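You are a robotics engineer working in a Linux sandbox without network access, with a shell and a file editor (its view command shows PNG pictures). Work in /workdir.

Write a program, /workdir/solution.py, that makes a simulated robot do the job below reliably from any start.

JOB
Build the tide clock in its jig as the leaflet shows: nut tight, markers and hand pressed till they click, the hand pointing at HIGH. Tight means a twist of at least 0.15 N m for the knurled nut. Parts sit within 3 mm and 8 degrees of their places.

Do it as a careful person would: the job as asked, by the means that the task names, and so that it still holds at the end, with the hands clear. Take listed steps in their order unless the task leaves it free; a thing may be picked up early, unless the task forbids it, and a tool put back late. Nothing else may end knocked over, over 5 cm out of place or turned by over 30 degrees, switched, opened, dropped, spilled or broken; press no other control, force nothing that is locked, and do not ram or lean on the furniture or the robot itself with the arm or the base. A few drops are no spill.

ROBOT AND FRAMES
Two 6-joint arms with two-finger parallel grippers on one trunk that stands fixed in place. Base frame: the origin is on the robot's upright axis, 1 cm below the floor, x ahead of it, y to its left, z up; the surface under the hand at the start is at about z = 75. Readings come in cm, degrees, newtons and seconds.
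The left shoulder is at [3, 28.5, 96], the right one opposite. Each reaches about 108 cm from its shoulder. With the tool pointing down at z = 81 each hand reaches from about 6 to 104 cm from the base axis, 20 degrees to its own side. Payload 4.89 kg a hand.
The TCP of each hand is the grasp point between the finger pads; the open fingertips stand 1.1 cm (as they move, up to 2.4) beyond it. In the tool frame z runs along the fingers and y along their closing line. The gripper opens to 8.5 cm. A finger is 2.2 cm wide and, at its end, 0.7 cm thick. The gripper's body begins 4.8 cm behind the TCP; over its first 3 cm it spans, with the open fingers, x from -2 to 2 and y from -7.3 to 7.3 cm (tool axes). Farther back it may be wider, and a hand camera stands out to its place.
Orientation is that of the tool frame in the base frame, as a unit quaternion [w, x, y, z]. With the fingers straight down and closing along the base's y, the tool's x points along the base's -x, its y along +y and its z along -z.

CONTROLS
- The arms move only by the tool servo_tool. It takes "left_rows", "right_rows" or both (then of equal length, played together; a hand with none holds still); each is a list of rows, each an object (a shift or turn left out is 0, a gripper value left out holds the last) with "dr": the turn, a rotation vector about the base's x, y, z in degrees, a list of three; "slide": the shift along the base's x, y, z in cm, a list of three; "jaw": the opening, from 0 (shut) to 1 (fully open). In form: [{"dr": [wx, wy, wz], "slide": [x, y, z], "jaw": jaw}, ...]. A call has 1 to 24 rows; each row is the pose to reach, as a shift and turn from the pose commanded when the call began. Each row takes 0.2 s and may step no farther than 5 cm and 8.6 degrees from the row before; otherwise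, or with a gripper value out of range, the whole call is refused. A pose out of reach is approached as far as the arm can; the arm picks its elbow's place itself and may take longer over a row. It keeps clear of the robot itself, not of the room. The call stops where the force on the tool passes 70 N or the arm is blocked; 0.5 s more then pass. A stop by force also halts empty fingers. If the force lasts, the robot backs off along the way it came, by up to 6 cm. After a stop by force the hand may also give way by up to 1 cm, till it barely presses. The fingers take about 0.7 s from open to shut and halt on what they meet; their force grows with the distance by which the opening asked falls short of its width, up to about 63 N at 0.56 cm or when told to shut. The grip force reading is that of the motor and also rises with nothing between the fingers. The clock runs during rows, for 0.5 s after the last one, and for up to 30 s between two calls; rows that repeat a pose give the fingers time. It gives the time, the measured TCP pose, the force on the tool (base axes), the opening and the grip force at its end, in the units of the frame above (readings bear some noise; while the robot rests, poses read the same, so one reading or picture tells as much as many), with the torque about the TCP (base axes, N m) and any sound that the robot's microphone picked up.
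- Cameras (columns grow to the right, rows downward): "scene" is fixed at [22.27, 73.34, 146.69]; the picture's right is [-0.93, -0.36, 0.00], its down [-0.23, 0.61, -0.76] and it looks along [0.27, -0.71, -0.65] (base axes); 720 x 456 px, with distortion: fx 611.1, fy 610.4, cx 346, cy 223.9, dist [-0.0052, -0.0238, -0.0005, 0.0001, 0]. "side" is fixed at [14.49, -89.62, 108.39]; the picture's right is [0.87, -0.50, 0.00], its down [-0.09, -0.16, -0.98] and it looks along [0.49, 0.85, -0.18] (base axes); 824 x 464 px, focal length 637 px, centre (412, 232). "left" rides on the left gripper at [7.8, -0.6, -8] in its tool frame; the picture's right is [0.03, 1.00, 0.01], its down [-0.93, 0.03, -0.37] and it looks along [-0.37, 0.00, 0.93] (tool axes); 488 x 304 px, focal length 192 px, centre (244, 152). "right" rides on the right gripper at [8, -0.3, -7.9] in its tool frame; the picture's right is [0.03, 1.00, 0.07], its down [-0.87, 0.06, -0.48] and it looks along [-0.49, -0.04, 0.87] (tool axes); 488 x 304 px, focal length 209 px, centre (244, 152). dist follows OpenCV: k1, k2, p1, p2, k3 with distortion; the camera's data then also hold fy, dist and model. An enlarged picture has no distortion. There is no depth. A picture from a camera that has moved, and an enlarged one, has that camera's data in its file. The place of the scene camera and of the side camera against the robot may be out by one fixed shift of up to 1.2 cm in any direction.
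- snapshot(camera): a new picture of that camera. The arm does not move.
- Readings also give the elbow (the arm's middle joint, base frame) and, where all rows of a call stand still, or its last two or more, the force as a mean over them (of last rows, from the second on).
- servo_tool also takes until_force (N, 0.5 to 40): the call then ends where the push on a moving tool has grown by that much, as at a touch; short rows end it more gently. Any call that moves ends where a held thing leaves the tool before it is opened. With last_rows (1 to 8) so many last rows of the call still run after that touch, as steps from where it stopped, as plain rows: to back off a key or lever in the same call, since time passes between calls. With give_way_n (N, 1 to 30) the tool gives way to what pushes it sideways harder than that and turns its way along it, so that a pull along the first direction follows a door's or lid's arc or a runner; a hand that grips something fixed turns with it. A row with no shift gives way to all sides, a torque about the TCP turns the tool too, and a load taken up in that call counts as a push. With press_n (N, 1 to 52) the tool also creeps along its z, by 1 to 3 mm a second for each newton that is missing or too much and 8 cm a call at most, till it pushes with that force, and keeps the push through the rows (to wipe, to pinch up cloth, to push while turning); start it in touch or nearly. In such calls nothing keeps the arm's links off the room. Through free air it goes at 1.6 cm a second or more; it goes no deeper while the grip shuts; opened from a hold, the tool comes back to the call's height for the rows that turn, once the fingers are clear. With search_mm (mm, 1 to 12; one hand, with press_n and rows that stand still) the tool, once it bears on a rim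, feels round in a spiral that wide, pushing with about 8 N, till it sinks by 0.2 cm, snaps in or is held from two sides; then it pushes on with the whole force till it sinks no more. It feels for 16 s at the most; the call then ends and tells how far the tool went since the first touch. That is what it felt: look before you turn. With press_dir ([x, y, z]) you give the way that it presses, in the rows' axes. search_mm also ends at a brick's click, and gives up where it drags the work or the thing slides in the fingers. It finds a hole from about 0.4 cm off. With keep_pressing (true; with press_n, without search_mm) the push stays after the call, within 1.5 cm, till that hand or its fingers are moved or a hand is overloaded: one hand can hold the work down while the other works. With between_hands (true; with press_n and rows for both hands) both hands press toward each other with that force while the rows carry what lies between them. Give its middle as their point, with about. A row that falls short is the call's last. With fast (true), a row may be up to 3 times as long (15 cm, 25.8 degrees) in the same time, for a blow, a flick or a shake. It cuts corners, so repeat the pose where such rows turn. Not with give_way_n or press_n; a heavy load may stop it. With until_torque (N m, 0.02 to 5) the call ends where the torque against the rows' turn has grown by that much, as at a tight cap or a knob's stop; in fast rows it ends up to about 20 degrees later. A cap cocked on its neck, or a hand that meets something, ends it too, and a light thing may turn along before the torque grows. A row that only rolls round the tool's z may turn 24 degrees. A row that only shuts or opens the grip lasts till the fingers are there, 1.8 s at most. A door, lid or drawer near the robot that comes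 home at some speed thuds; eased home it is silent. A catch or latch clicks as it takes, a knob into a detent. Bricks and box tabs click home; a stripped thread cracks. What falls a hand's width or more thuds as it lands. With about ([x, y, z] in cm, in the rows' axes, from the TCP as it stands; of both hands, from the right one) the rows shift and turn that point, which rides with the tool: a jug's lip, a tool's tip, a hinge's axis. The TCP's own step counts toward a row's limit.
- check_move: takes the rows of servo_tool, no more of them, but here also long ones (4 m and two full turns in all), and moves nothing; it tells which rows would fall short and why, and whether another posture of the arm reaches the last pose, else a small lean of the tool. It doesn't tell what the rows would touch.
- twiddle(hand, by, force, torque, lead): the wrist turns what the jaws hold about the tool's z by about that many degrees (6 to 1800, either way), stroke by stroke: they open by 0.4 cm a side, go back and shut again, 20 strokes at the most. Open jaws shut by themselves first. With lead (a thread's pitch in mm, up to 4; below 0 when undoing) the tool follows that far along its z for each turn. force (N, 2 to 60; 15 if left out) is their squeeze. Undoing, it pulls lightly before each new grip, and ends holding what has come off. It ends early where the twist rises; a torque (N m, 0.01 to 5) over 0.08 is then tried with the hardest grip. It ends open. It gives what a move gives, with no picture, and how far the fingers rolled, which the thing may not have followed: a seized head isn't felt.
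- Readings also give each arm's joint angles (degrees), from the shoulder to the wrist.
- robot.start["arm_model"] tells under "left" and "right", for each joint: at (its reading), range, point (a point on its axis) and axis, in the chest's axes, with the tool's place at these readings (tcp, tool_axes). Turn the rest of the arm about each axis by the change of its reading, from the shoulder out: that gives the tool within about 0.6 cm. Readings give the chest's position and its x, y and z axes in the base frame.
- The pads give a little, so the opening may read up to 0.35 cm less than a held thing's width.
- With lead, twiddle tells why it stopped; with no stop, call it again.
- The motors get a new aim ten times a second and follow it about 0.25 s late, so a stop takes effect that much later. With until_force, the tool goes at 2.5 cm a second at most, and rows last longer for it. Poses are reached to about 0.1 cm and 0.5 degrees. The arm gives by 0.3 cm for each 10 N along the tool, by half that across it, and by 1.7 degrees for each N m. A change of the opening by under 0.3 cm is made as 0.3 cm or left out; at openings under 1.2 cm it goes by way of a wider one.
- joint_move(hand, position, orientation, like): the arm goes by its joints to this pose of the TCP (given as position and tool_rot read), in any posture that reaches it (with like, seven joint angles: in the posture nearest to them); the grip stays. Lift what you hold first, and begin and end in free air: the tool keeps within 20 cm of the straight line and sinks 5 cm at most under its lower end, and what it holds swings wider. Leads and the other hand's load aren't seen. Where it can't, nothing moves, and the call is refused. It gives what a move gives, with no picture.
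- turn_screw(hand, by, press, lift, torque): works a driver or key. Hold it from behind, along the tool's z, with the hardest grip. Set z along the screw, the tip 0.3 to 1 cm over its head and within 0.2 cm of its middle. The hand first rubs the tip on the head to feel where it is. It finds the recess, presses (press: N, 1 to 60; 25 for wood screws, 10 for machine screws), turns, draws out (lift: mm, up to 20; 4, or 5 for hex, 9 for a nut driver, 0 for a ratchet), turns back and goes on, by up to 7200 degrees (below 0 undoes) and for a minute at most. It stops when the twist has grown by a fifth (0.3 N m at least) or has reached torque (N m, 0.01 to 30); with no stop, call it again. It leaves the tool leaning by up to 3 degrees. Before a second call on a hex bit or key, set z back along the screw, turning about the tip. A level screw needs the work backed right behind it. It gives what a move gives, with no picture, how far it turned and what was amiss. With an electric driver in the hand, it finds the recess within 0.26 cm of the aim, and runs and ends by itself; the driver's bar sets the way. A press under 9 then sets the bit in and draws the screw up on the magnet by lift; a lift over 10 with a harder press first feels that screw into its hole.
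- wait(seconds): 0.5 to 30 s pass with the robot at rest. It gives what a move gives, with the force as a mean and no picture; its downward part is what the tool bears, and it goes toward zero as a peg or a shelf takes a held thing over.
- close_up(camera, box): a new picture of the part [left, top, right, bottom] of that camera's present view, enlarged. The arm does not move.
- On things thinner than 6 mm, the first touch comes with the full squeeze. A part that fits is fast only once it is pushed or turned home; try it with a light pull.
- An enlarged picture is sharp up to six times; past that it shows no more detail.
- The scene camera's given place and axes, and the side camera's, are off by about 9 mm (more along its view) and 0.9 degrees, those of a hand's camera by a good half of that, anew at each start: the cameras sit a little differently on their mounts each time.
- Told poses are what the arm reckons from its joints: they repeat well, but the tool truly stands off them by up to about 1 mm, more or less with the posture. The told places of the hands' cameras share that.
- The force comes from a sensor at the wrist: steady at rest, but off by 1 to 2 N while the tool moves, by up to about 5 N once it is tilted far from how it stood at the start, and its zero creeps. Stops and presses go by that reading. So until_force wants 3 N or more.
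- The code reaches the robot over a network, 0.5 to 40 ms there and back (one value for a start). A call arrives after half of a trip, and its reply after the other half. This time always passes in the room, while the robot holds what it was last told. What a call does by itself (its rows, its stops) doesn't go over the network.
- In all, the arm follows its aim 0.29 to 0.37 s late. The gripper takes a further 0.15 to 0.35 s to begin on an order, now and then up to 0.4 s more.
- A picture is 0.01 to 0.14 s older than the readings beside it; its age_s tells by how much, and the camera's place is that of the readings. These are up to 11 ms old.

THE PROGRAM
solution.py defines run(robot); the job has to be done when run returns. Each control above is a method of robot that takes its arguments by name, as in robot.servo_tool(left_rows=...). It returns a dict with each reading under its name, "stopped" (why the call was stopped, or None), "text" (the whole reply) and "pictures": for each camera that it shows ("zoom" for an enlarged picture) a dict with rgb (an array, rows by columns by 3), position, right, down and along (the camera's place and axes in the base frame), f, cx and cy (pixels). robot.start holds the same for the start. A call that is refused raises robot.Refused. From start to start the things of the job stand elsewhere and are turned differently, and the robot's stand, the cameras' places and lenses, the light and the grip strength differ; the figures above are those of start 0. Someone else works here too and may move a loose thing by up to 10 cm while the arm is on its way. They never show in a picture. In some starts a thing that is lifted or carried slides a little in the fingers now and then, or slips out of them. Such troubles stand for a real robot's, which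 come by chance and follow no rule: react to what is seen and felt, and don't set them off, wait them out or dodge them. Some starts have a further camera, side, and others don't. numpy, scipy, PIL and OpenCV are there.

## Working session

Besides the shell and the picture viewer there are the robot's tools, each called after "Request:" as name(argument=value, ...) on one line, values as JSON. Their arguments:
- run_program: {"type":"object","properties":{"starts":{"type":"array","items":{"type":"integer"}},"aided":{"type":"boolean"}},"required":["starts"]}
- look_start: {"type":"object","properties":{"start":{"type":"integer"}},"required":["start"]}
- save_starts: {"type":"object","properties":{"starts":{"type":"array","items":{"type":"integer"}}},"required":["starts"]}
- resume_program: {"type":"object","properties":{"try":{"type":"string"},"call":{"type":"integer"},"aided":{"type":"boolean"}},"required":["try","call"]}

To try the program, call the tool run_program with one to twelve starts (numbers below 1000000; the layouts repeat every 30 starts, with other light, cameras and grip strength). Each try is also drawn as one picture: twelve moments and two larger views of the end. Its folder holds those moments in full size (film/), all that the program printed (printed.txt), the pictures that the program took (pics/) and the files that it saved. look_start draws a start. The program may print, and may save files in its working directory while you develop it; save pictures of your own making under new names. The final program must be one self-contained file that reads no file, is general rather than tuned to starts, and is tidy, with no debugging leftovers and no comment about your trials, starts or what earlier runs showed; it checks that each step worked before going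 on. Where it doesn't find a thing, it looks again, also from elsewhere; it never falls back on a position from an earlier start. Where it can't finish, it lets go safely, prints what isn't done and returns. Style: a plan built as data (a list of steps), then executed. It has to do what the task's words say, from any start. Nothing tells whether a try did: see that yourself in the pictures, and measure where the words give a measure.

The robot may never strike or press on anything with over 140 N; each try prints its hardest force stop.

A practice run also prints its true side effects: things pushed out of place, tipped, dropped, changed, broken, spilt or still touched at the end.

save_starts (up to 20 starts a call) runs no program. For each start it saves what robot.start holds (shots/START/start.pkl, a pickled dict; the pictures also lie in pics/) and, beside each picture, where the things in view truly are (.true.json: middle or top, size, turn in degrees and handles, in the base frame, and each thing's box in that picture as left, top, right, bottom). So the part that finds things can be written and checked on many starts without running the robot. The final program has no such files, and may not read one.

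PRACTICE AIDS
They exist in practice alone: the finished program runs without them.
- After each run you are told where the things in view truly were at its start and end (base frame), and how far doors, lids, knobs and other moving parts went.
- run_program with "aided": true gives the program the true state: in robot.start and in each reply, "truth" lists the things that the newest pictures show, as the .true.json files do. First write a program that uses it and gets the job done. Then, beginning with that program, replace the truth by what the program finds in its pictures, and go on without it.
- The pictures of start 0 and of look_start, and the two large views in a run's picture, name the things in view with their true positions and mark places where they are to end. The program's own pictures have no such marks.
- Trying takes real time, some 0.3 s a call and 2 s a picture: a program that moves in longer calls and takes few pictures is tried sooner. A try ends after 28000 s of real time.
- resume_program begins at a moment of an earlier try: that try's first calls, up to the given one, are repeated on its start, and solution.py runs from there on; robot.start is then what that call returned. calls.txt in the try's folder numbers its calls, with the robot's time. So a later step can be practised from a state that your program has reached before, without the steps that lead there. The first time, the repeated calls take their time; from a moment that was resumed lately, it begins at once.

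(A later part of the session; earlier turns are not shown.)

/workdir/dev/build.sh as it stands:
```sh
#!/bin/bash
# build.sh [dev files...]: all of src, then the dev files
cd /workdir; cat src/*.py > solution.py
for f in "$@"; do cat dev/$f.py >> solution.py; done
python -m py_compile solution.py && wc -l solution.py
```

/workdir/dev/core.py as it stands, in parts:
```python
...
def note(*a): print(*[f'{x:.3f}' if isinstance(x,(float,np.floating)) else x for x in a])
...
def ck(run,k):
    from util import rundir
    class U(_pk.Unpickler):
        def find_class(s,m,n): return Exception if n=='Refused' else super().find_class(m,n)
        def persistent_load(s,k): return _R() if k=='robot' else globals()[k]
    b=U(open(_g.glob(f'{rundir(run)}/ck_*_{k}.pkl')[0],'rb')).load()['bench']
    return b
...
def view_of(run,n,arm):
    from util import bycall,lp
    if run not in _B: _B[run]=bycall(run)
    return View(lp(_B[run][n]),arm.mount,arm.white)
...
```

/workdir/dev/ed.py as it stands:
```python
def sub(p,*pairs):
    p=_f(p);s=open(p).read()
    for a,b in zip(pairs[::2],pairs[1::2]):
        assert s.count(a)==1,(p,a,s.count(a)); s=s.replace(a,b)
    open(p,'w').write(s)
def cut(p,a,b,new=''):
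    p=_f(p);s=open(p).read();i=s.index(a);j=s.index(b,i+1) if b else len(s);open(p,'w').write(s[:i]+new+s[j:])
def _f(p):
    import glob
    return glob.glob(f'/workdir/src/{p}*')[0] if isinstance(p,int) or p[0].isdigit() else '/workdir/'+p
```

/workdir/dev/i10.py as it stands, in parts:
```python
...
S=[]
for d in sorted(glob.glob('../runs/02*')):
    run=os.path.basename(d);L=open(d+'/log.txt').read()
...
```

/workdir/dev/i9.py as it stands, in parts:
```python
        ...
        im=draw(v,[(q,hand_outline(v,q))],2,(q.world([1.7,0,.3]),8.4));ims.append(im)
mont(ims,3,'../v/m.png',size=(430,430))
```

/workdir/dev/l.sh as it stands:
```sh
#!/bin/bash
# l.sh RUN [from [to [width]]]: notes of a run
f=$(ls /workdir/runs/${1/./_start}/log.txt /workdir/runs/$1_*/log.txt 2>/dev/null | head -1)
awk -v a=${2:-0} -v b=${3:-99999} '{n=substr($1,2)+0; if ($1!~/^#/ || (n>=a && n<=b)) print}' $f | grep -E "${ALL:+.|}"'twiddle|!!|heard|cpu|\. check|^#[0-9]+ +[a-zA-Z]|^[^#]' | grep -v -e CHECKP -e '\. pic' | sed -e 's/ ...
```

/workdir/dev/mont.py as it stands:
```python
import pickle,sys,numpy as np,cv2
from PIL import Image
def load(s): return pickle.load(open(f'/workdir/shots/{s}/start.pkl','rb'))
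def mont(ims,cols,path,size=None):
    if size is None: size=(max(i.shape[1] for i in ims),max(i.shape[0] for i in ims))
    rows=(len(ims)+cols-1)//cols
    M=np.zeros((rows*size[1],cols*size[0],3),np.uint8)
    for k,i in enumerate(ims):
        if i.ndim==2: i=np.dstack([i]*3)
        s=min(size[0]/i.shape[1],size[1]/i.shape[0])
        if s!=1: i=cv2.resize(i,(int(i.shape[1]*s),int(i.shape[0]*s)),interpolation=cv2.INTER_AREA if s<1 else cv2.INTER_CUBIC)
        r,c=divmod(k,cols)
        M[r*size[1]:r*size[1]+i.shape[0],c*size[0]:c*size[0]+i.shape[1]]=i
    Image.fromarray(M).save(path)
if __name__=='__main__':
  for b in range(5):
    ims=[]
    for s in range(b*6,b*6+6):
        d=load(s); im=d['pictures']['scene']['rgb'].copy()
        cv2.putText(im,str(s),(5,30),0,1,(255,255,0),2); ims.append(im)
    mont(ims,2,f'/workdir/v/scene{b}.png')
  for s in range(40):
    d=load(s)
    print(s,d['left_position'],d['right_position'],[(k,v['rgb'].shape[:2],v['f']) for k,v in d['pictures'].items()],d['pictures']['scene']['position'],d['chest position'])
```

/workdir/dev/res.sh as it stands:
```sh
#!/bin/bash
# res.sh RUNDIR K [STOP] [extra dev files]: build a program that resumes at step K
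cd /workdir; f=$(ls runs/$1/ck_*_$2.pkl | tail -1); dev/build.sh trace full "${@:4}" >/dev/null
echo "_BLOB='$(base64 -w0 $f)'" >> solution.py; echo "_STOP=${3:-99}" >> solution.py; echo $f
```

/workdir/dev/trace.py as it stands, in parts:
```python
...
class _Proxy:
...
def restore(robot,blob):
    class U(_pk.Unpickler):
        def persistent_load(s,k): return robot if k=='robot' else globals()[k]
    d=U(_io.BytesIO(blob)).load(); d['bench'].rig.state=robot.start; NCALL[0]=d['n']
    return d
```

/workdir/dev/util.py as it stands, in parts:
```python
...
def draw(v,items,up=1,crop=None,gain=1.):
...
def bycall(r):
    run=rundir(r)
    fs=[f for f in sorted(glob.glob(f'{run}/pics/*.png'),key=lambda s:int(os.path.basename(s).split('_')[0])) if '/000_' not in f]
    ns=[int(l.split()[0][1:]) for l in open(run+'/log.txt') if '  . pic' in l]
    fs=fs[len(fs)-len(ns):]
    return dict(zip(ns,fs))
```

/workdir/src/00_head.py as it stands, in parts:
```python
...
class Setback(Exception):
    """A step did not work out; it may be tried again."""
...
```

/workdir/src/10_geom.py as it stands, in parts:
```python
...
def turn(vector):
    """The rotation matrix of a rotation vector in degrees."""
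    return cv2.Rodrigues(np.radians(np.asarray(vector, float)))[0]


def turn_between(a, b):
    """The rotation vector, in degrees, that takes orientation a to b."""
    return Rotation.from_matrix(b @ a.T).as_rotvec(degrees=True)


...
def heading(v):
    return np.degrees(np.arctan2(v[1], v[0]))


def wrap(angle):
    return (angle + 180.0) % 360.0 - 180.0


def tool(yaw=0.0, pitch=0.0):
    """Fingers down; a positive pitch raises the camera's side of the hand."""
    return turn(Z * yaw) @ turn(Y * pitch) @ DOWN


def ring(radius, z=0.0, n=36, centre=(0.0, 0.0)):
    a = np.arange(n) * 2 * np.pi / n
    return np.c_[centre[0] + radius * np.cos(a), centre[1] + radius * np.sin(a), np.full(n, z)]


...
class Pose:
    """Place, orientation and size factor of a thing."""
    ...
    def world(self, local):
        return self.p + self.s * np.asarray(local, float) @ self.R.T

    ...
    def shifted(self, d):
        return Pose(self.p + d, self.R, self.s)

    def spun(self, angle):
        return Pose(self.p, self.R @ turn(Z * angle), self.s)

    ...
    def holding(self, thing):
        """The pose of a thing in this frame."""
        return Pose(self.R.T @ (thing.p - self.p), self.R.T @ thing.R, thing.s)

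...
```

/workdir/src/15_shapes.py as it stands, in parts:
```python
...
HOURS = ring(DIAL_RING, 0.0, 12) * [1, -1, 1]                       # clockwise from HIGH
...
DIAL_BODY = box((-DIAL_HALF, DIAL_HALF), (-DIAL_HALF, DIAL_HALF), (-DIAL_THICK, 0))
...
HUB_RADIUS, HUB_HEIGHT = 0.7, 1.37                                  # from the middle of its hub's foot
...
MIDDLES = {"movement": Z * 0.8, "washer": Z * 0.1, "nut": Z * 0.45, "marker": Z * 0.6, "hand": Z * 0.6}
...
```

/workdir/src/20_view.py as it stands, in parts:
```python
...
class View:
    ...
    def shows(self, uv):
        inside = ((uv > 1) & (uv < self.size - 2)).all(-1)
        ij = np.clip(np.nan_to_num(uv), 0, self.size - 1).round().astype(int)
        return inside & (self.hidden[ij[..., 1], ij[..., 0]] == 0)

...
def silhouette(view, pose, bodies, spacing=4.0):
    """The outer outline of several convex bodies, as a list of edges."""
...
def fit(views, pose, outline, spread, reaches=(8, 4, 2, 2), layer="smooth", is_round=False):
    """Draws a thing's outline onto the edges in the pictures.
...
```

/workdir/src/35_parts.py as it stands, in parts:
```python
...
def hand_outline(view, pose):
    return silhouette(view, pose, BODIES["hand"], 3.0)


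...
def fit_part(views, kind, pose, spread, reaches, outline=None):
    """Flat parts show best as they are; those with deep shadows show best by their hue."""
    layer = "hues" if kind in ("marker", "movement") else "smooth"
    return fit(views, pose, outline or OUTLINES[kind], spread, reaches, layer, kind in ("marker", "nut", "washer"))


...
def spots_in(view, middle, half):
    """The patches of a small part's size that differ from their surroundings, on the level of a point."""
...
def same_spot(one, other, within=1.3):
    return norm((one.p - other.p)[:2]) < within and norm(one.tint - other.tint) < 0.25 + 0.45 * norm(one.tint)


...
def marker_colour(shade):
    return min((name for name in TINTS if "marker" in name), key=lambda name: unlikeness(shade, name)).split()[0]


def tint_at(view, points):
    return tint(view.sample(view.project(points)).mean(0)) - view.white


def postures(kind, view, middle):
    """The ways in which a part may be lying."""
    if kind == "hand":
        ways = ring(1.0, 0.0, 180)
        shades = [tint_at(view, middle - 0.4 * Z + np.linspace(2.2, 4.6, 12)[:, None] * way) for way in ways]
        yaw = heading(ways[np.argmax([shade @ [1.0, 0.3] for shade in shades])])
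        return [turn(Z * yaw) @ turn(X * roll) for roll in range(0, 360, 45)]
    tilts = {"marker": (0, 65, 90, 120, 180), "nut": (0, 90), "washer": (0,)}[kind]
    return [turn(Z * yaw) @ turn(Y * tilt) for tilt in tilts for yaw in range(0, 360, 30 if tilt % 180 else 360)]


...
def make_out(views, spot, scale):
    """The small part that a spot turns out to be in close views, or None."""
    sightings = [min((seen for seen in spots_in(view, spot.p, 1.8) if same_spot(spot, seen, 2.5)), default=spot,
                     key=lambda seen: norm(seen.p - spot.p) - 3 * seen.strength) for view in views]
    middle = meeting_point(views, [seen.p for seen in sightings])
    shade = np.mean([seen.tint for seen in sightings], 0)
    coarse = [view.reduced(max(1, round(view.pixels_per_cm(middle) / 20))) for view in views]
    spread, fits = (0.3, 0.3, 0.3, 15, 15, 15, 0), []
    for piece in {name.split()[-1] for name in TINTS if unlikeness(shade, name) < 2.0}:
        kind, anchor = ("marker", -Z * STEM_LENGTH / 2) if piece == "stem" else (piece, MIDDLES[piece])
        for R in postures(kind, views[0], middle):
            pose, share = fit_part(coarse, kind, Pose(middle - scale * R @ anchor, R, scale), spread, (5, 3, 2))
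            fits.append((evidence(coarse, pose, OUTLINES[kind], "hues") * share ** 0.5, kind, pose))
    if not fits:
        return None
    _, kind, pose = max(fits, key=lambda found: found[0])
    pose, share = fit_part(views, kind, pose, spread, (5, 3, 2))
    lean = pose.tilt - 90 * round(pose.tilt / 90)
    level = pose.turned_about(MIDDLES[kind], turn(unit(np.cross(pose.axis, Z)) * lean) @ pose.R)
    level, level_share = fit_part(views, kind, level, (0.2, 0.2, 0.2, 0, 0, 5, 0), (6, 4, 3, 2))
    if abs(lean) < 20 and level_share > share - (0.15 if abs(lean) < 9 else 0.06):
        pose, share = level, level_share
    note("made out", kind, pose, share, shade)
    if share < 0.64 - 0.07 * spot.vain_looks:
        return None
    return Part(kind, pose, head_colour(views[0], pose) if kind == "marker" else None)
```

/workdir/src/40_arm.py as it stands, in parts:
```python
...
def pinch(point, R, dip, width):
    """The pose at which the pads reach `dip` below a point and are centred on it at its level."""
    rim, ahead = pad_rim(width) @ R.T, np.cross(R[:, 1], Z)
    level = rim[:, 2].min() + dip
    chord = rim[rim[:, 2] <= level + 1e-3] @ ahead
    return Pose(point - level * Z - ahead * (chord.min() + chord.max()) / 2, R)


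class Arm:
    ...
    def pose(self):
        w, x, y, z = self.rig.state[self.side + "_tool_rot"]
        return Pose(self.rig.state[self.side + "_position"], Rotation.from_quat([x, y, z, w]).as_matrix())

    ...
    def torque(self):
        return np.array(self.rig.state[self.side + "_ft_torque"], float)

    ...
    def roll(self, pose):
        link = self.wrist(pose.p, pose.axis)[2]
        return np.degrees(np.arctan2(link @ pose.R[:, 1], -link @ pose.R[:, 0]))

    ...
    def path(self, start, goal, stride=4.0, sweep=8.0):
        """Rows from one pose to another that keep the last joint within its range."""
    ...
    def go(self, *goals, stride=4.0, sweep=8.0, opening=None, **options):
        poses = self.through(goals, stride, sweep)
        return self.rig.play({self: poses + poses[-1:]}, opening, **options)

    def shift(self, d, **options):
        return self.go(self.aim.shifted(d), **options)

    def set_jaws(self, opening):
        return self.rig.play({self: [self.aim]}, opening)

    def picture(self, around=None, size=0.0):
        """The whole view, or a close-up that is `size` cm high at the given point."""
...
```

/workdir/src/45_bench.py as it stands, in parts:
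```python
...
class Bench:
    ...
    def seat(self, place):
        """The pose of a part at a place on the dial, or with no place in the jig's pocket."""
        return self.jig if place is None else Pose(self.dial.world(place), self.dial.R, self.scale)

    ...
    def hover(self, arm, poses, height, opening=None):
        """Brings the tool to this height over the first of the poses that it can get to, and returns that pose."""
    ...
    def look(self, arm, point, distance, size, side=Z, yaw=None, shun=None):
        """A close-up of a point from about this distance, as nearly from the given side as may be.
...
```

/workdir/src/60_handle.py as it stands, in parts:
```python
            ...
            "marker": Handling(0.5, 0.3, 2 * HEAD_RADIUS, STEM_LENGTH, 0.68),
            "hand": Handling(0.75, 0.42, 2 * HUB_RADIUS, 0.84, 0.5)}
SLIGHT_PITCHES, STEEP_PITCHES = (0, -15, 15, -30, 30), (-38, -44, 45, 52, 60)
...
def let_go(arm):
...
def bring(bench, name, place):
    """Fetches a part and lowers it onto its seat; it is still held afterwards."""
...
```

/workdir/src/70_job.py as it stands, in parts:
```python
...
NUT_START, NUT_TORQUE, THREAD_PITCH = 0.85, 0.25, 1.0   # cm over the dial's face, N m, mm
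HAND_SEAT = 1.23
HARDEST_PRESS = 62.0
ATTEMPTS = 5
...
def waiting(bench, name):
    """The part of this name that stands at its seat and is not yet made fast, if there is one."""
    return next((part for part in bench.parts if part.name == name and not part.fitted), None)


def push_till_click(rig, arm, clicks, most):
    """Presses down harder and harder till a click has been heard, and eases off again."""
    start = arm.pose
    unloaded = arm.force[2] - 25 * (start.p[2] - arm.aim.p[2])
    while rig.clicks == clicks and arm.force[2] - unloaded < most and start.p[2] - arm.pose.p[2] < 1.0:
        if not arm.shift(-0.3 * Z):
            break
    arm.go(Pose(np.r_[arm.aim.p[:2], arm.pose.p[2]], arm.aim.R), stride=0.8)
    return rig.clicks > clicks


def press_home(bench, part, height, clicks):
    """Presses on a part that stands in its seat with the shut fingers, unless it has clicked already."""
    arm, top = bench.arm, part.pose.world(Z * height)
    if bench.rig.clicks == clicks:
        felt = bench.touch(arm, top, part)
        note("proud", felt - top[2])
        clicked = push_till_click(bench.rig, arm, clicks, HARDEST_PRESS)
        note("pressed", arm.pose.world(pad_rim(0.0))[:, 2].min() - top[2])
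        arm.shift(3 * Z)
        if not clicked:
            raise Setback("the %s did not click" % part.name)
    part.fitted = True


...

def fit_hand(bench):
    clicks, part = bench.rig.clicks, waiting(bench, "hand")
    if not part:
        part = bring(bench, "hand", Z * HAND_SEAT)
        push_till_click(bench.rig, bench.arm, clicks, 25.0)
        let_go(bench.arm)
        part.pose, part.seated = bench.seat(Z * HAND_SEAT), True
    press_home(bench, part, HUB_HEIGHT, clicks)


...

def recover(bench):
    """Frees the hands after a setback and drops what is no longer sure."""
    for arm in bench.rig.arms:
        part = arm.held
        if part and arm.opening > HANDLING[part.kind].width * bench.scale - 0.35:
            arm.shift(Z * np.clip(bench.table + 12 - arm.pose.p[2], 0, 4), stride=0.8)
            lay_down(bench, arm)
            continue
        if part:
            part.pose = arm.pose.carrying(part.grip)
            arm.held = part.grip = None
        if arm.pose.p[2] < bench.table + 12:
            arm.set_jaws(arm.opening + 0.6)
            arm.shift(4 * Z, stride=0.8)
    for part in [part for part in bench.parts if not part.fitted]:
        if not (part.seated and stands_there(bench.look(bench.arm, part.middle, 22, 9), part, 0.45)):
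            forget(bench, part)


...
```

```bash
cd /workdir/dev && python - <<'E'
from ed import *
cut(35,'    sightings = [min((seen','    middle = meeting_point','''    sightings = [min((seen for seen in spots_in(view, spot.p, 1.8) if same_spot(spot, seen, 2.5)), default=spot,
                     key=lambda seen: norm(seen.p - spot.p) - 3 * seen.strength) for view in views]
    if all(seen is spot for seen in sightings):
        spot.strength = min(spot.strength, 0.2)
''')
E
cd ..; for d in runs/02*; do grep -q DONE $d/log.txt || continue; echo -n "${d:5} "; grep " hand <" $d/log.txt | grep -v -e made -e take -e bring | cut -d' ' -f2- | tr '\n' ' '; grep twiddle $d/log.txt | grep -o "'stopped': .*" | cut -c12-130 | tr '\n' '|'; echo; done; grep twiddle runs/022_start50/log.txt | cut -c1-500; dev/l.sh 022.50 640 700
```

```text
020_start32 hand <[-0.05  0.02  1.31] yaw-0.2 tilt0.0> 0.890 'the twist at the wrist rose to the torque asked for', 'fingers rolled': 982.0, 'strokes': 8}|
020_start33 hand <[-0.15 -0.01  1.29] yaw1.0 tilt0.0> 0.964 'the twist at the wrist rose to the torque asked for', 'fingers rolled': 724.0, 'strokes': 7}|
020_start34 lay down hand <[ 45.74 -21.22  74.17] yaw-135.1 tilt0.1> hand <[-0.05 -0.05  1.2 ] yaw0.9 tilt0.0> 0.974 'the twist at the wrist rose to the torque asked for', 'fingers rolled': 825.0, 'strokes': 7}|
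021_start37 hand <[-0.04  0.04  1.31] yaw0.6 tilt0.0> 0.753 'the twist at the wrist rose to the torque asked for', 'fingers rolled': 814.0, 'strokes': 7}|
021_start38 hand <[-0.14 -0.08  1.28] yaw0.7 tilt0.0> 0.912 'the twist at the wrist rose to the torque asked for', 'fingers rolled': 955.0, 'strokes': 8}|
021_start39 hand <[-0.07  0.01  1.24] yaw0.9 tilt0.0> 0.926 'the twist at the wrist rose to the torque asked for', 'fingers rolled': 101.0, 'strokes': 3}|
021_start40 hand <[-0.1   0.02  1.26] yaw-0.2 tilt0.0> 0.987 'the twist at the wrist rose to the torque asked for', 'fingers rolled': 944.0, 'strokes': 8}|
021_start61 hand <[-0.1  -0.    1.32] yaw6.0 tilt0.0> 0.524 'the twist at the wrist rose to the torque asked for', 'fingers rolled': 102.0, 'strokes': 3}|
021_start65 hand <[-0.1  -0.03  1.28] yaw-0.2 tilt0.0> 0.925 'the twist at the wrist rose to the torque asked for', 'fingers rolled': 182.0, 'strokes': 4}|
021_start66 hand <[-0.08 -0.03  1.32] yaw1.7 tilt0.0> 0.917 'the twist at the wrist rose to the torque asked for', 'fingers rolled': 461.0, 'strokes': 5}|
022_start41 hand <[-0.1  -0.08  1.25] yaw-0.2 tilt0.0> 0.633 'the twist at the wrist rose to the torque asked for', 'fingers rolled': 374.0, 'strokes': 5}|
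022_start42 hand <[-0.07  0.    1.15] yaw0.3 tilt0.0> 1.000 'the twist at the wrist rose to the torque asked for', 'fingers rolled': 274.0, 'strokes': 4}|
022_start45 hand <[-0.09  0.08  1.29] yaw-0.3 tilt0.0> 0.964 'the twist at the wrist rose to the torque asked for', 'fingers rolled': 710.0, 'strokes': 7}|
022_start46 hand <[-0.06 -0.01  1.18] yaw-0.7 tilt0.0> 0.920 'the twist at the wrist rose to the torque asked for', 'fingers rolled': 171.0, 'strokes': 4}|
022_start47 hand <[-0.1   0.04  1.16] yaw2.1 tilt0.0> 0.974 'the twist at the wrist rose to the torque asked for', 'fingers rolled': 915.0, 'strokes': 8}|
022_start48 hand <[-0.09 -0.05  1.22] yaw2.5 tilt0.0> 0.951 'the twist at the wrist rose to the torque asked for', 'fingers rolled': 29.0, 'strokes': 2}|
022_start49 hand <[-0.16 -0.08  1.24] yaw0.6 tilt0.0> 0.805 'the twist at the wrist rose to the torque asked for', 'fingers rolled': 8.0, 'strokes': 2}|
022_start50 hand <[-0.05 -0.11  1.33] yaw-1.0 tilt0.0> 0.904 'the twist at the wrist rose to the torque asked for', 'fingers rolled': 811.0, 'strokes': 7}|
#214   . t340.1 twiddle {'hand': 'right', 'by': 1800, 'force': 20, 'torque': 0.25, 'lead': 1.0} R[56.23 -0.77 80.98] F[0.2 0.8 0. ] T[-0.1   0.03  0.  ] w3.49 g0.0 {'fingers rolled': 1050.0, 'strokes': 7}
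#217   . t409.7 twiddle {'hand': 'right', 'by': 1800, 'force': 20, 'torque': 0.25, 'lead': 1.0} R[56.23 -0.76 80.74] F[ 0.   0.4 -0.4] T[-0.07  0.01  0.02] w3.49 g0.1 {'stopped': 'the twist at the wrist rose to the torque asked for', 'fingers rolled': 811.0, 'strokes': 7}
#643 felt [0. 0. 0.] [0. 0. 0.] 0.413 0.357 [ 0.3 -0.1 2.5]
#649 proud 0.059
#652 . t1042.4 R[62.96 2.41 81.46] F[-4.4 -0.4 16.1] T[-0.08 0.15 0. ] w0.0 g75.3 {'heard': 'snap'}
#653 pressed -0.031
#654 STEP press the hand on, pointing at HIGH
#661 made out hand <[ 41.88 -30.71 73.65] yaw16.4 tilt0.0> 0.748 [1.27 0.32]
#664 take hand <[ 41.88 -30.71 73.65] yaw16.4 tilt0.0> right <[ 41.88 -30.71 76.47] yaw-133.6 tilt180.0> 19.263 2.610 True
#665 stands hand [-0.02 -0.02 0. ] 0.773
#667 gripped 1.480 1.510
#670 bring hand <[56.27 -0.82 81.73] yaw-154.5 tilt180.0>
#671 regauge hand [0.03 0.16 0.03] 1.010 0.571 [-0.03 0.11 -0.01] [ 9.07 -7.3 1.57] 0.706
#671 seat [-0. -0.01 -0. ] 0.060
#677 felt [0. 0. 0.] [-0.03 0.04 0. ] -0.005 -0.250 [-0.7 0.4 6.1]
#680 . t1081.3 R[56.3 -0.89 81.65] F[-5.1 -0.2 24. ] T[-0.09 0.25 0. ] w1.48 g41.6 {'heard': 'snap'}
#684 STEP check the finished clock
#687 hand <[-0.05 -0.11 1.33] yaw-1.0 tilt0.0> 0.904
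#687 DONE
```

```bash
cd /workdir && dev/l.sh 021.61 630 700; cd dev; cat > i11.py <<'E'
from core import *
from util import *
import re
ims=[]
for d in sorted(glob.glob('../runs/02*')):
    run=os.path.basename(d);L=open(d+'/log.txt').read()
    if 'DONE' not in L: continue
    b=ck(run,18);B=bycall(run);v=view_of(run,max(B),b.arm)
    h,s=fit_part([v],'hand',b.seat(Z*HAND_SEAT),(.1,.1,0,0,0,8,0),(12,8,4,2))
    n=int(re.findall(r'#(\d+) regauge hand',L)[-1]);w=view_of(run,n,b.arm)
    g=b.seat(Z*HAND_SEAT).shifted(3.04*Z)
    o=f'{run} {b.dial.holding(h)} {s:.2f}'
    for sp,rs in (((.2,.2,.2,0,0,5,.2),(8,4,2,2)),((.2,.2,.2,0,0,5,0),(12,8,4,2,2)),((.2,.2,.2,3,3,5,0),(12,8,4,2,2))):
        p,s2=fit_part([w],'hand',g,sp,rs);o+=f' | {(p.p-g.p).round(2)} {turn_between(g.R,p.R).round(1)} {s2:.2f}'
    print(o.replace('  ',' '))
    if run in('021_start61','022_start48','022_start50'): ims+=[draw(w,[(p,hand_outline(w,p))],2),draw(v,[(h,hand_outline(v,h))],2)]
mont(ims,2,'../v/m.png',size=(650,405))
E
python i11.py
```

```text
#630 STEP press the hand on, pointing at HIGH
#636 made out hand <[ 44.68 -27.17 75. ] yaw90.5 tilt0.0> 0.778 [ 1.24 -0.03]
#639 take hand <[ 44.68 -27.17 75. ] yaw90.5 tilt0.0> right <[ 44.68 -27.17 77.81] yaw-104.5 tilt180.0> 26.201 2.603 True
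#640 stands hand [-0.03 0.01 0. ] 0.749
#642 gripped 1.480 1.503
#645 bring hand <[60.52 -2.58 83.27] yaw163.0 tilt179.8>
#646 regauge hand [-0.09 0. -0.07] 1.051 0.764 [-0.15 0.03 -0.12] [-0.98 -6. -1.75] 0.729
#646 seat [-0.03 0.05 -0. ] 0.108
#652 felt [0. 0. 0.] [0. 0. 0.] -0.123 -0.250 [-0.4 -0.1 2. ]
#663 proud -0.055
#668 . t1045.0 R[60.51 -2.56 84.13] F[-4.7 -2. 28. ] T[-0.1 0.28 -0.02] w0.0 g64.8 {'heard': 'snap'}
#669 pressed -0.155
#670 STEP check the finished clock
#673 hand <[-0.1 -0. 1.32] yaw6.0 tilt0.0> 0.524
#673 DONE
020_start32 <[0.05 0.02 1.31] yaw-0.3 tilt0.0> 0.92 | [-0.11 -0.09 0.01] [0. 0. 0.4] 0.59 | [-0.08 -0.12 -0.04] [0. 0. 0.4] 0.59 | [-0.14 -0.01 0.11] [ 2.9 1.5 -0.5] 0.62
020_start33 <[-0.04 -0.  1.29] yaw1.0 tilt0.0> 0.93 | [-0.02 -0.02 -0. ] [ 0. 0. -0.] 0.87 | [-0.22 0.15 -0.35] [ 0. 0. -0.] 0.84 | [-0.21 0.15 -0.34] [ 0.7 -1.1 -0.7] 0.87
020_start34 <[-0.01 -0.06 1.2 ] yaw0.9 tilt0.0> 1.00 | [ 0.04 -0.  -0.03] [ 0.  0. -0.1] 0.82 | [-0.13 0.13 -0.34] [ 0.  0. -0.1] 0.80 | [-0.13 0.12 -0.31] [ 2.  0.2 -0.2] 0.82
021_start37 <[-0.03 0.06 1.31] yaw0.1 tilt0.0> 0.96 | [0.03 0.02 0.03] [ 0.  0. -0.3] 0.84 | [-0.19 -0.02 0.3 ] [ 0.  0. -0.3] 0.79 | [-0.16 -0.  0.28] [ 3.9 -0.7 -0.4] 0.86
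021_start38 <[-0.02 -0.07 1.28] yaw0.6 tilt0.0> 0.93 | [-0.04 0.05 0.03] [ 0.  0. -0.3] 0.74 | [-0.13 0.1 -0.05] [ 0.  0. -0.1] 0.62 | [-0.18 -0.09 0.2 ] [-3.6 2.3 1.7] 0.67
021_start39 <[0.02 0.02 1.24] yaw0.7 tilt0.0> 0.93 | [-0.02 -0.03 -0.03] [ 0.  0. -0.1] 0.70 | [-0.16 0.04 -0.1 ] [ 0. 0. -0.] 0.65 | [-0.15 -0.06 0.02] [-1.8 2.  1.5] 0.67
021_start40 <[0.02 0.02 1.26] yaw-0.3 tilt0.0> 0.93 | [-0.05 0.03 -0.03] [0. 0. 0.3] 0.77 | [-0.24 0.02 0.2 ] [0. 0. 0.3] 0.77 | [-0.24 0.03 0.2 ] [ 5. -0.3 0.3] 0.85
021_start61 <[-0.02 0.03 1.32] yaw8.5 tilt0.0> 0.92 | [ 0.09 -0.06 0.08] [0. 0. 0.] 0.63 | [-0.04 -0.03 0.21] [ 0.  0. -0.1] 0.62 | [-0.07 -0.06 0.12] [-2.4 4. -0.9] 0.66
021_start65 <[ 0.04 -0.04 1.28] yaw-0.3 tilt0.0> 0.91 | [-0.07 0.01 -0.05] [0. 0. 0.3] 0.91 | [-0.31 0.02 0.26] [0. 0. 0.3] 0.91 | [-0.27 0.02 0.21] [-0.2 -0.5 0.3] 0.90
021_start66 <[ 0.02 -0.02 1.32] yaw1.6 tilt0.0> 0.92 | [-0.09 -0.02 -0.07] [0. 0. 0.2] 0.55 | [-0.14 -0.02 0.04] [0. 0. 1.3] 0.55 | [-0.11 -0.02 0.03] [ 0.6 -1.3 1.1] 0.53
022_start41 <[-0.01 -0.  1.25] yaw-1.0 tilt0.0> 0.93 | [-0.05 -0.13 0.06] [ 0.  0. -0.8] 0.64 | [-0.08 -0.08 0.15] [ 0.  0. -0.8] 0.63 | [-0.09 -0.03 0.2 ] [ 4.2 0.8 -1.2] 0.66
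022_start42 <[-0.  0.  1.15] yaw0.3 tilt0.0> 0.96 | [-0.01 -0.06 -0. ] [0. 0. 0.1] 0.85 | [-0.12 -0.03 -0.21] [0. 0. 0.1] 0.83 | [-0.13 -0.02 -0.24] [-0.7 3.9 0.7] 0.87
022_start45 <[-0.01 0.08 1.29] yaw-0.5 tilt0.0> 0.93 | [-0.08 -0.15 0.13] [0. 0. 0.] 0.72 | [-0.08 -0.16 0.11] [0. 0. 0.] 0.72 | [-0.08 -0.18 0.08] [ 1.3 -0.3 0.2] 0.72
022_start46 <[-0.01 -0.01 1.18] yaw-0.7 tilt0.0> 0.99 | [-0.11 -0.09 0.03] [0. 0. 0.6] 0.64 | [-0.13 -0.05 0.09] [0. 0. 0.7] 0.62 | [-0.17 0.06 0.2 ] [ 3.9 1.8 -0.5] 0.68
022_start47 <[-0.03 0.06 1.16] yaw2.1 tilt0.0> 0.96 | [-0.08 -0.05 0.05] [ 0.  0. -0.5] 0.82 | [-0.07 -0.02 0.12] [ 0.  0. -0.5] 0.82 | [-0.07 -0.03 0.09] [ 3.1 -1.2 0.3] 0.83
022_start48 <[-0.  -0.04 1.22] yaw2.5 tilt0.0> 0.93 | [-0.15 0.09 0.13] [ 0.  0. -3.8] 0.82 | [-0.22 0.16 0. ] [ 0.  0. -3.8] 0.84 | [-0.22 0.16 0.01] [ 0.5 0.5 -3.6] 0.84
022_start49 <[-0.06 -0.08 1.24] yaw0.6 tilt0.0> 0.92 | [-0.19 0.03 -0.1 ] [ 0. 0. -0.] 0.49 | [-0.12 0.09 -0.2 ] [0. 0. 0.] 0.49 | [-0.15 0.04 -0.13] [-3.5 0.7 0.5] 0.51
022_start50 <[ 0.04 -0.11 1.33] yaw-1.1 tilt0.0> 0.92 | [-0.06 0.11 -0.01] [0. 0. 0.] 0.55 | [-0.16 0.1  0.15] [0. 0. 1.1] 0.57 | [-0.13 0.11 0.15] [ 2. -2.9 0.6] 0.56
```

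View /workdir/v/m.png

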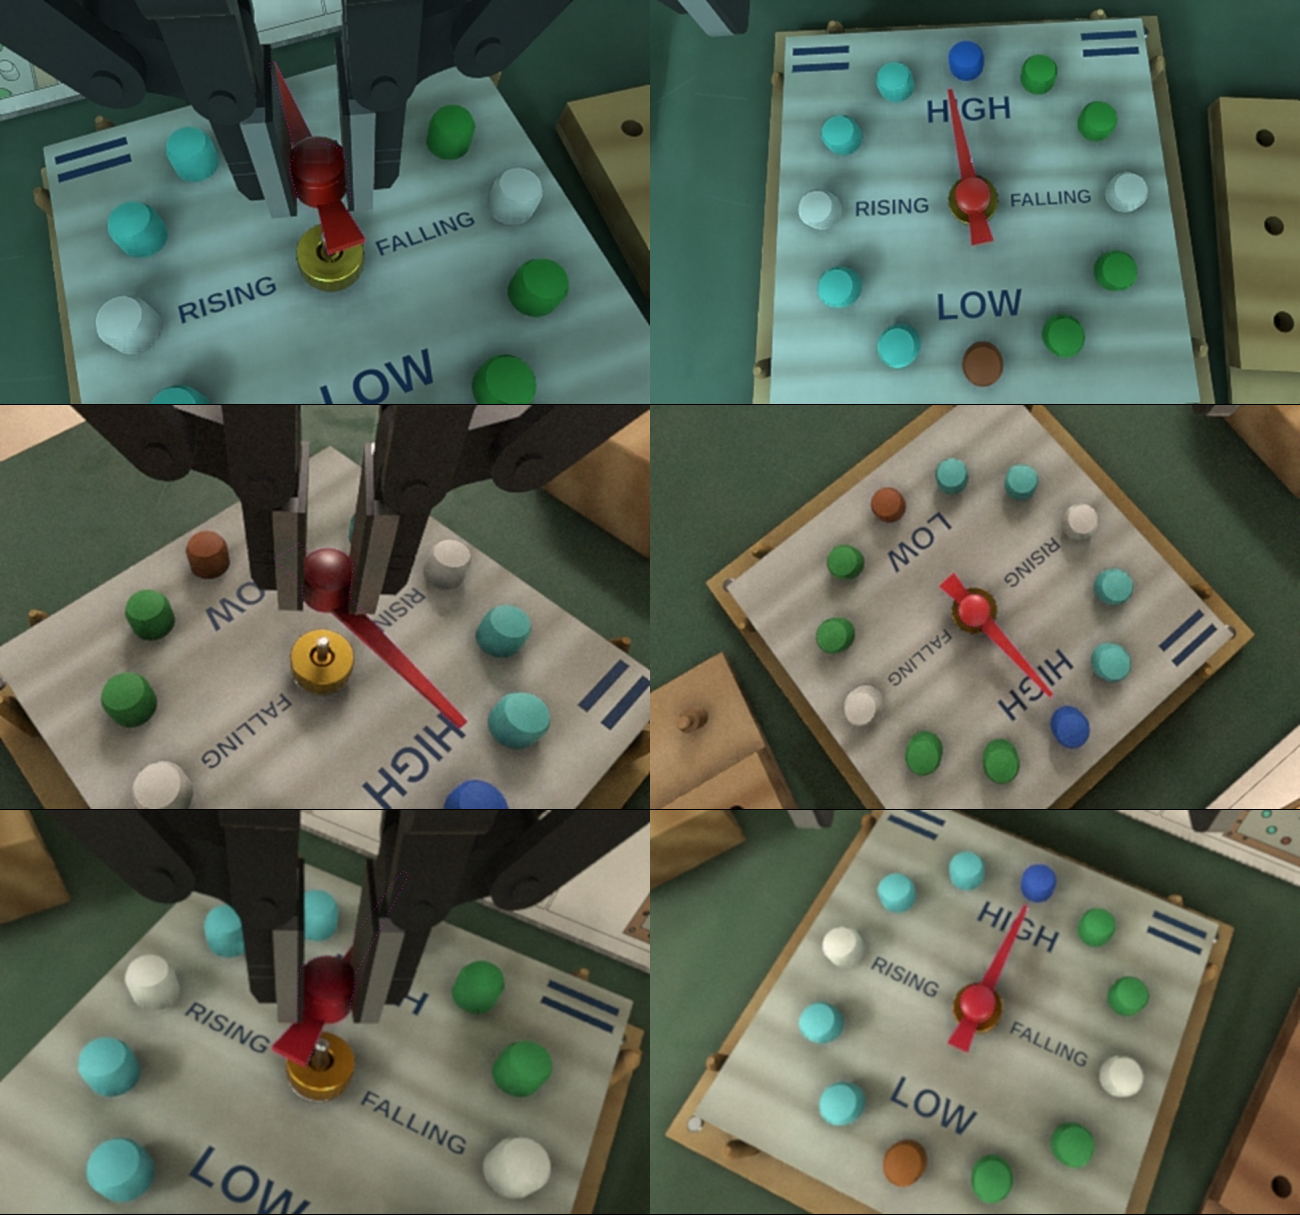

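```bash
cd /workdir && ALL=1 dev/l.sh 021.61 641 670 | cut -c1-130; for d in runs/02*; do grep -q DONE $d/log.txt || continue; echo -n "${d:5} "; awk '/STEP press the hand/{f=1} f' $d/log.txt | grep -E "snap|proud" | sed -e 's/.*F\[/F[/' -e 's/T\[.*\]//' -e "s/{'heard.*//" | tr -s ' ' | tr '\n' ' '; echo; done
```

```text
#641 . t1008.6 {'until_force': 4} R[ 44.67 -27.15 77.81] F[ 0.7 -0.1 -0.4] T[-0.02 0.12 -0.02] w2.65 g0.1 
#642 . t1009.8 R[ 44.66 -27.15 77.81] F[ 0.6 -0.1 -0.6] T[-0.02 0.11 -0.01] w1.48 g36.0 
#642 gripped 1.480 1.503
#643 . t1012.1 R[ 44.7 -27.22 80.97] F[ 0.7 0.3 -0.8] T[-0.06 0.14 -0.03] w1.48 g36.7 
#645 . t1016.2 R[60.53 -2.56 86.33] F[ 0.8 0. -1. ] T[-0.03 0.13 -0.02] w1.48 g36.0 
#645 bring hand <[60.52 -2.58 83.27] yaw163.0 tilt179.8>
#646 regauge hand [-0.09 0. -0.07] 1.051 0.764 [-0.15 0.03 -0.12] [-0.98 -6. -1.75] 0.729
#646 seat [-0.03 0.05 -0. ] 0.108
#647 . t1018.3 R[60.43 -2.55 84.89] F[ 1. 0. -0.6] T[-0.01 0.16 0.01] w1.48 g36.1 
#648 . t1019.7 R[60.44 -2.56 84.37] F[ 0.7 -0.2 0.1] T[0.01 0.11 0.01] w1.48 g36.2 
#649 . t1021.4 R[60.42 -2.53 83.65] F[ 0.8 -0.3 -0.9] T[0.02 0.14 0. ] w1.48 g36.9 
#650 . t1022.6 R[60.44 -2.54 83.28] F[ 0.8 0.1 -0.5] T[-0.03 0.14 -0.01] w1.48 g36.0 
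#651 . t1023.8 R[60.45 -2.57 83.05] F[0.4 0.2 1.3] T[-0.02 0.08 -0.02] w1.48 g35.9 
#652 . t1024.9 R[60.45 -2.57 83.05] F[ 0.3 -0.3 2.1] T[ 0.02 0.09 -0.02] w1.48 g35.9 
#652 felt [0. 0. 0.] [0. 0. 0.] -0.123 -0.250 [-0.4 -0.1 2. ]
#653 . t1025.9 R[60.46 -2.55 83.04] F[-0.9 -0.5 8.4] T[-0.03 0.13 -0.02] w1.48 g36.5 
#654 . t1026.9 R[60.46 -2.53 83.04] F[-2.6 -1.5 15. ] T[-0.04 0.2 -0.02] w1.48 g36.0 
#655 . t1028.0 R[60.45 -2.53 83.03] F[-2.4 -0.8 20.7] T[-0.03 0.13 -0.02] w1.48 g36.1 
#656 . t1029.0 R[60.46 -2.52 83.01] F[-6. -3.9 28. ] T[-0.07 0.22 -0.02] w1.48 g36.1 
#657 . t1030.3 R[60.38 -2.56 83.05] F[1. 0.8 0.1] T[ 0. 0.08 -0.01] w1.48 g35.8 
#658 . t1031.3 R[60.38 -2.56 83.05] F[ 0.6 0.9 -0.3] T[ 0. 0.06 -0.01] w1.48 g36.0 
#659 . t1032.5 R[60.39 -2.56 83.06] F[ 0.1 0.1 -0.6] T[-0.01 0.05 -0.02] w2.37 g0.1 
#660 . t1034.4 R[60.41 -2.53 86.27] F[ 0.9 0.3 -0.6] T[-0.05 0.15 -0.03] w2.37 g0.0 
#662 . t1036.1 R[60.51 -2.61 86.55] F[ 1. 0.5 -0.6] T[-0.08 0.17 -0.03] w0.0 g60.4 
#663 . t1039.6 {'until_force': 4} R[60.5 -2.6 84.28] F[0.8 0. 1.2] T[0. 0.14 0. ] w0.0 g64.3 {'stopped': 'stopped in row 15 (right
#663 proud -0.055
#664 . t1040.6 R[60.52 -2.59 84.26] F[ 0.5 -0.5 6.3] T[0.01 0.19 0. ] w0.0 g64.8 
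#665 . t1041.6 R[60.58 -2.55 84.25] F[-0.7 -0.9 13.2] T[-0.03 0.23 0. ] w0.0 g64.1 
#666 . t1042.7 R[60.57 -2.55 84.23] F[-1.3 -0.7 19.1] T[0.02 0.21 0. ] w0.0 g64.8 
#667 . t1043.9 R[60.58 -2.54 84.22] F[-2.7 -1.2 23.9] T[-0.01 0.25 0. ] w0.0 g65.0 
#668 . t1045.0 R[60.51 -2.56 84.13] F[-4.7 -2. 28. ] T[-0.1 0.28 -0.02] w0.0 g64.8 {'heard': 'snap'}
#669 . t1046.2 R[60.52 -2.56 84.18] F[0.4 0.5 1.1] T[-0.09 0.1 -0.02] w0.0 g64.8 
#669 pressed -0.155
#670 . t1047.2 R[60.51 -2.58 87.14] F[ 0.2 0.2 -1.2] T[-0.04 0.04 -0.03] w0.0 g59.5 
#670 STEP check the finished clock
020_start32 F[-2. 1.5 6.1] w1.48 g17.6  
020_start33 F[-1.9 0.8 3.6] w1.4 g21.9  
020_start34 F[-3. -1.2 17.7] w1.31 g26.3  
021_start37 F[-2.3 -1. 6.4] w1.48 g44.6  
021_start38 F[-3.1 -1.3 11.4] w1.44 g31.3  
021_start39 F[-1.7 -2.1 11.7] w1.41 g56.2  
021_start40 F[-0.8 -0.6 0.1] w1.4 g28.2  
021_start61 #663 proud -0.055 F[-4.7 -2. 28. ] w0.0 g64.8  
021_start65 F[-5.4 -1.1 20.8] w1.44 g19.2  
021_start66 F[-2. 0. 4.] w1.49 g38.4  
022_start41 #738 proud -0.024 F[-9.2 1.8 46.1] w0.0 g28.9  
022_start42 #721 proud 0.000 F[-6.6 -6.4 37.4] w0.0 g84.8  
022_start45 F[-2.8 -5.6 12.6] w1.44 g22.6  
022_start46 F[-5.4 -3.6 12.1] w1.32 g39.8  
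022_start47 #783 proud -0.141 F[-1.9 -2.5 6.7] w0.0 g85.1  
022_start48 F[-5.2 3.3 16.1] w1.32 g47.8  
022_start49 F[-2.6 -2.6 8.5] w1.36 g27.0  
022_start50 F[-5.1 -0.2 24. ] w1.48 g41.6  
```

```bash
cd /workdir && cat > dev/x1.py <<'E'

def run(robot):
    import base64
    robot=_Proxy(robot);b=restore(robot,base64.b64decode(_BLOB))['bench'];arm=b.arm
    def yaw():
        v=b.look(arm,b.dial.p,22,18,Z-.1*X)
        h,s=fit_part([v],'hand',b.seat(Z*1.1).spun(4),(.1,.1,0,0,0,8,0),(12,8,4,2));d,s2=fit([v],b.dial,lambda v,p:silhouette(v,p,[DIAL_BODY]),(.2,.2,0,0,0,3,0))
        print(b.dial.holding(h),s,b.dial.holding(d),s2)
    yaw()
    g=pinch(b.dial.world(Z*1.85),tool(b.dial.yaw),.42,1.4)
    b.hover(arm,[g],3,2.6);arm.go(g,stride=.3);arm.set_jaws(1.0);print(arm.opening,arm.torque)
    for k in range(1,5):
        arm.go(Pose(g.p,turn(-2*k*Z)@g.R));print(k,wrap(arm.pose.yaw-g.yaw),arm.torque,arm.force,b.rig.state.get('heard'))
        if abs(arm.torque[2])>.2: break
    arm.set_jaws(2.6);arm.shift(3*Z);yaw()
E
dev/res.sh 021_start61 18 99 x1
```

```text
runs/021_start61/ck_670_18.pkl
```

Request:
resume_program(try="021_start61", call=670)

```text
start 61: the program ran to its end; ended at 1064 s after 16 calls; force stops 0; side effects: none; picture: runs/023_start61/film.png
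truly, at the start (base frame, cm): clock movement middle [43.2, 17.7, 77.5], turned 84.0 degrees; tide dial middle [64.6, 22.9, 79.9], turned 15.0 degrees; dial washer middle [47.7, -17.5, 76.5], turned -27.0 degrees; sea glass marker middle [58.2, -18.5, 76.8], turned 119.0 degrees; sea glass marker middle [53.3, -17.8, 76.8], turned -180.0 degrees; sea glass marker middle [73.6, -36.8, 75.8], turned 80.0 degrees; sea glass marker middle [56.9, -40.6, 75.8], turned -168.0 degrees; sea glass marker middle [71.0, -25.7, 75.8], turned -71.0 degrees; sea glass marker middle [56.9, -27.8, 76.8], turned 133.0 degrees; sea glass marker middle [62.5, -23.8, 76.8], turned 156.0 degrees; sea glass marker middle [57.6, -23.1, 76.8], turned 77.0 degrees; sea glass marker middle [73.3, -9.3, 75.8], turned -31.0 degrees; sea glass marker middle [52.7, -22.5, 76.8], turned -9.0 degrees; sea glass marker middle [52.1, -27.1, 76.8], turned -129.0 degrees; sea glass marker middle [83.6, -30.6, 75.8], turned 43.0 degrees; knurled nut middle [47.3, -21.2, 75.8], turned -8.0 degrees
truly, at the end (base frame, cm): clock movement middle [61.8, -2.7, 78.8], turned -94.0 degrees; tide dial middle [60.6, -2.6, 78.5], turned -93.0 degrees; dial washer middle [60.6, -2.6, 79.3], turned 47.0 degrees; sea glass marker middle [68.0, -3.1, 79.4], turned 116.0 degrees; sea glass marker middle [66.8, -6.7, 79.4], turned -167.0 degrees; sea glass marker middle [56.5, -8.8, 79.4], turned -143.0 degrees; sea glass marker middle [61.0, 4.7, 79.4], turned -165.0 degrees; sea glass marker middle [54.0, -6.0, 79.4], turned -149.0 degrees; sea glass marker middle [63.9, -9.2, 79.4], turned 131.0 degrees; sea glass marker middle [53.2, -2.2, 79.4], turned -177.0 degrees; sea glass marker middle [57.2, 4.0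, 79.4], turned 103.0 degrees; sea glass marker middle [64.6, 3.5, 79.4], turned -108.0 degrees; sea glass marker middle [60.1, -10.0, 79.4], turned -27.0 degrees; sea glass marker middle [54.4, 1.4, 79.4], turned -87.0 degrees; sea glass marker middle [67.2, 0.7, 79.4], turned 151.0 degrees; knurled nut middle [60.5, -2.6, 79.9], turned 4.0 degrees
<[-0.02  0.02  1.18] yaw8.7 tilt0.0> 0.9247311827956989 <[ 0.01 -0.01  0.  ] yaw-0.2 tilt0.0> 0.9936708860759493
1.48 [ 0.04  0.14 -0.01]
1 -1.5443452267151372 [-0.02  0.07  0.15] [ 1.1 -2.1 -0.7] None
2 -3.494852183364486 [-0.06 -0.02  0.16] [-0.2 -0.5 -0.5] None
3 -5.445949280528993 [0.08 0.15 0.18] [ 0.9 -0.9 -0.3] None
4 -7.625406042960947 [0.   0.14 0.2 ] [ 0.7 -0.2  0. ] None
<[ 0.02 -0.03  1.18] yaw7.4 tilt0.0> 0.925531914893617 <[ 0.03 -0.06  0.  ] yaw-1.4 tilt0.0> 1.0
```

```bash
cd /workdir/dev && python - <<'E'
from ed import *
sub(60,'2 * HUB_RADIUS, 0.84, 0.5)','2 * HUB_RADIUS, 0.5, 0.16)')
sub(70,'HAND_SEAT = 1.23\n','HAND_LOOSE, HAND_SEAT = 1.57, 1.17                      # cm over the dial\'s face\n')
cut(70,'def fit_hand','def recover','''def hand_error(bench, view):
    """The angle from HIGH to where the hand on the spindle points."""
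    seat = bench.seat(Z * HAND_SEAT)
    fits = (fit_part([view], "hand", seat.spun(spin), (0.1, 0.1, 0, 0, 0, 5, 0), (8, 4, 2, 2))
            for spin in (0, wrap(pointer_heading(view, seat.p) - seat.yaw)))
    hand, share = max(fits, key=lambda found: found[1])
    note("hand", seat.holding(hand), share)
    if share < 0.6:
        raise Setback("the hand is not seen on the spindle")
    return wrap(hand.yaw - seat.yaw)


def grip_hub(bench, arm, part):
    """Grips the hand on the spindle, with one finger over its pointer and one over its tail."""
    level, width = part.pose.world(0.8 * Z), 2 * HUB_RADIUS
    poses = [pinch(level, tool(part.pose.yaw + side), 0.3, width) for side in (90, -90, 60, -60)]
    pose = bench.hover(arm, [pose for pose in poses if abs(arm.roll(pose)) < 140], 2.5, width + 1.2)
    arm.go(pose, stride=0.25)
    arm.set_jaws(0.0)
    if abs(arm.opening - width * bench.scale) > 0.35:
        raise Setback("the hand's hub was not gripped")


def fit_hand(bench):
    """Sets the hand on loosely, aims it and presses it home without letting go, for it cannot be turned later."""
    clicks, part = bench.rig.clicks, waiting(bench, "hand")
    if not part:
        part = bring(bench, "hand", Z * HAND_LOOSE)
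        let_go(bench.arm)
    arm, seat = bench.arm, bench.seat(Z * HAND_SEAT)
    part.pose = seat.spun(hand_error(bench, bench.look(arm, seat.p, 19, 14, Z - 0.1 * X)))
    part.seated = True
    if bench.rig.clicks == clicks:
        grip_hub(bench, arm, part)
        for _ in range(4):
            error = hand_error(bench, arm.picture(seat.p, 10))
            if abs(error) < 1.5:
                break
            arm.go(Pose(arm.aim.p, turn(-error * Z) @ arm.aim.R), sweep=3.0)
            part.pose = seat
        else:
            raise Setback("the hand could not be aimed")
        push_till_click(bench.rig, arm, clicks, HARDEST_PRESS)
        arm.set_jaws(arm.opening + 1.2)
        arm.shift(3 * Z, stride=0.8)
    press_home(bench, part, HUB_HEIGHT, clicks)


def inspect(bench, markers):
    """Checks in a last look that every marker and the hand are as the leaflet shows."""
    view = bench.look(bench.arm, bench.dial.p, 26, 20, Z - 0.1 * X)
    for hour, colour in markers:
        if marker_colour(tint_at(view, bench.dial.world(HOURS[hour] + ring(0.5, 1.3, 12)))) != colour:
            raise Setback("the marker at %d o'clock is not %s" % (hour or 12, colour))
    if abs(hand_error(bench, view)) > 7:
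        raise Setback("the hand does not point at HIGH")


''')
cut(35,'def postures','    tilts = {','''def pointer_heading(view, foot):
    """The direction in which it is reddest around the foot of the hand's hub."""
    ways = ring(1.0, 0.0, 180)
    shades = [tint_at(view, foot + 0.2 * Z + np.linspace(2.2, 4.6, 12)[:, None] * way) for way in ways]
    return heading(ways[np.argmax(np.array(shades) @ [1.0, 0.2])])


def postures(kind, view, middle):
    """The ways in which a part may be lying."""
    if kind == "hand":
        yaw = pointer_heading(view, middle - MIDDLES[kind])
        return [turn(Z * yaw) @ turn(X * roll) for roll in range(0, 360, 45)]
''')
sub(70,'def push_till_click(rig, arm, clicks, most):','def push_till_click(rig, arm, clicks):','- unloaded < most and','- unloaded < HARDEST_PRESS and',
'clicked = push_till_click(bench.rig, arm, clicks, HARDEST_PRESS)','clicked = push_till_click(bench.rig, arm, clicks)','        push_till_click(bench.rig, arm, clicks, HARDEST_PRESS)','        push_till_click(bench.rig, arm, clicks)')
E
cd ..; dev/res.sh 022_start41 17 99 a2; ls runs/022_start4{2,7}/ck_*_17.pkl
```

```text
runs/022_start41/ck_636_17.pkl
runs/022_start42/ck_661_17.pkl
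runs/022_start47/ck_727_17.pkl
```

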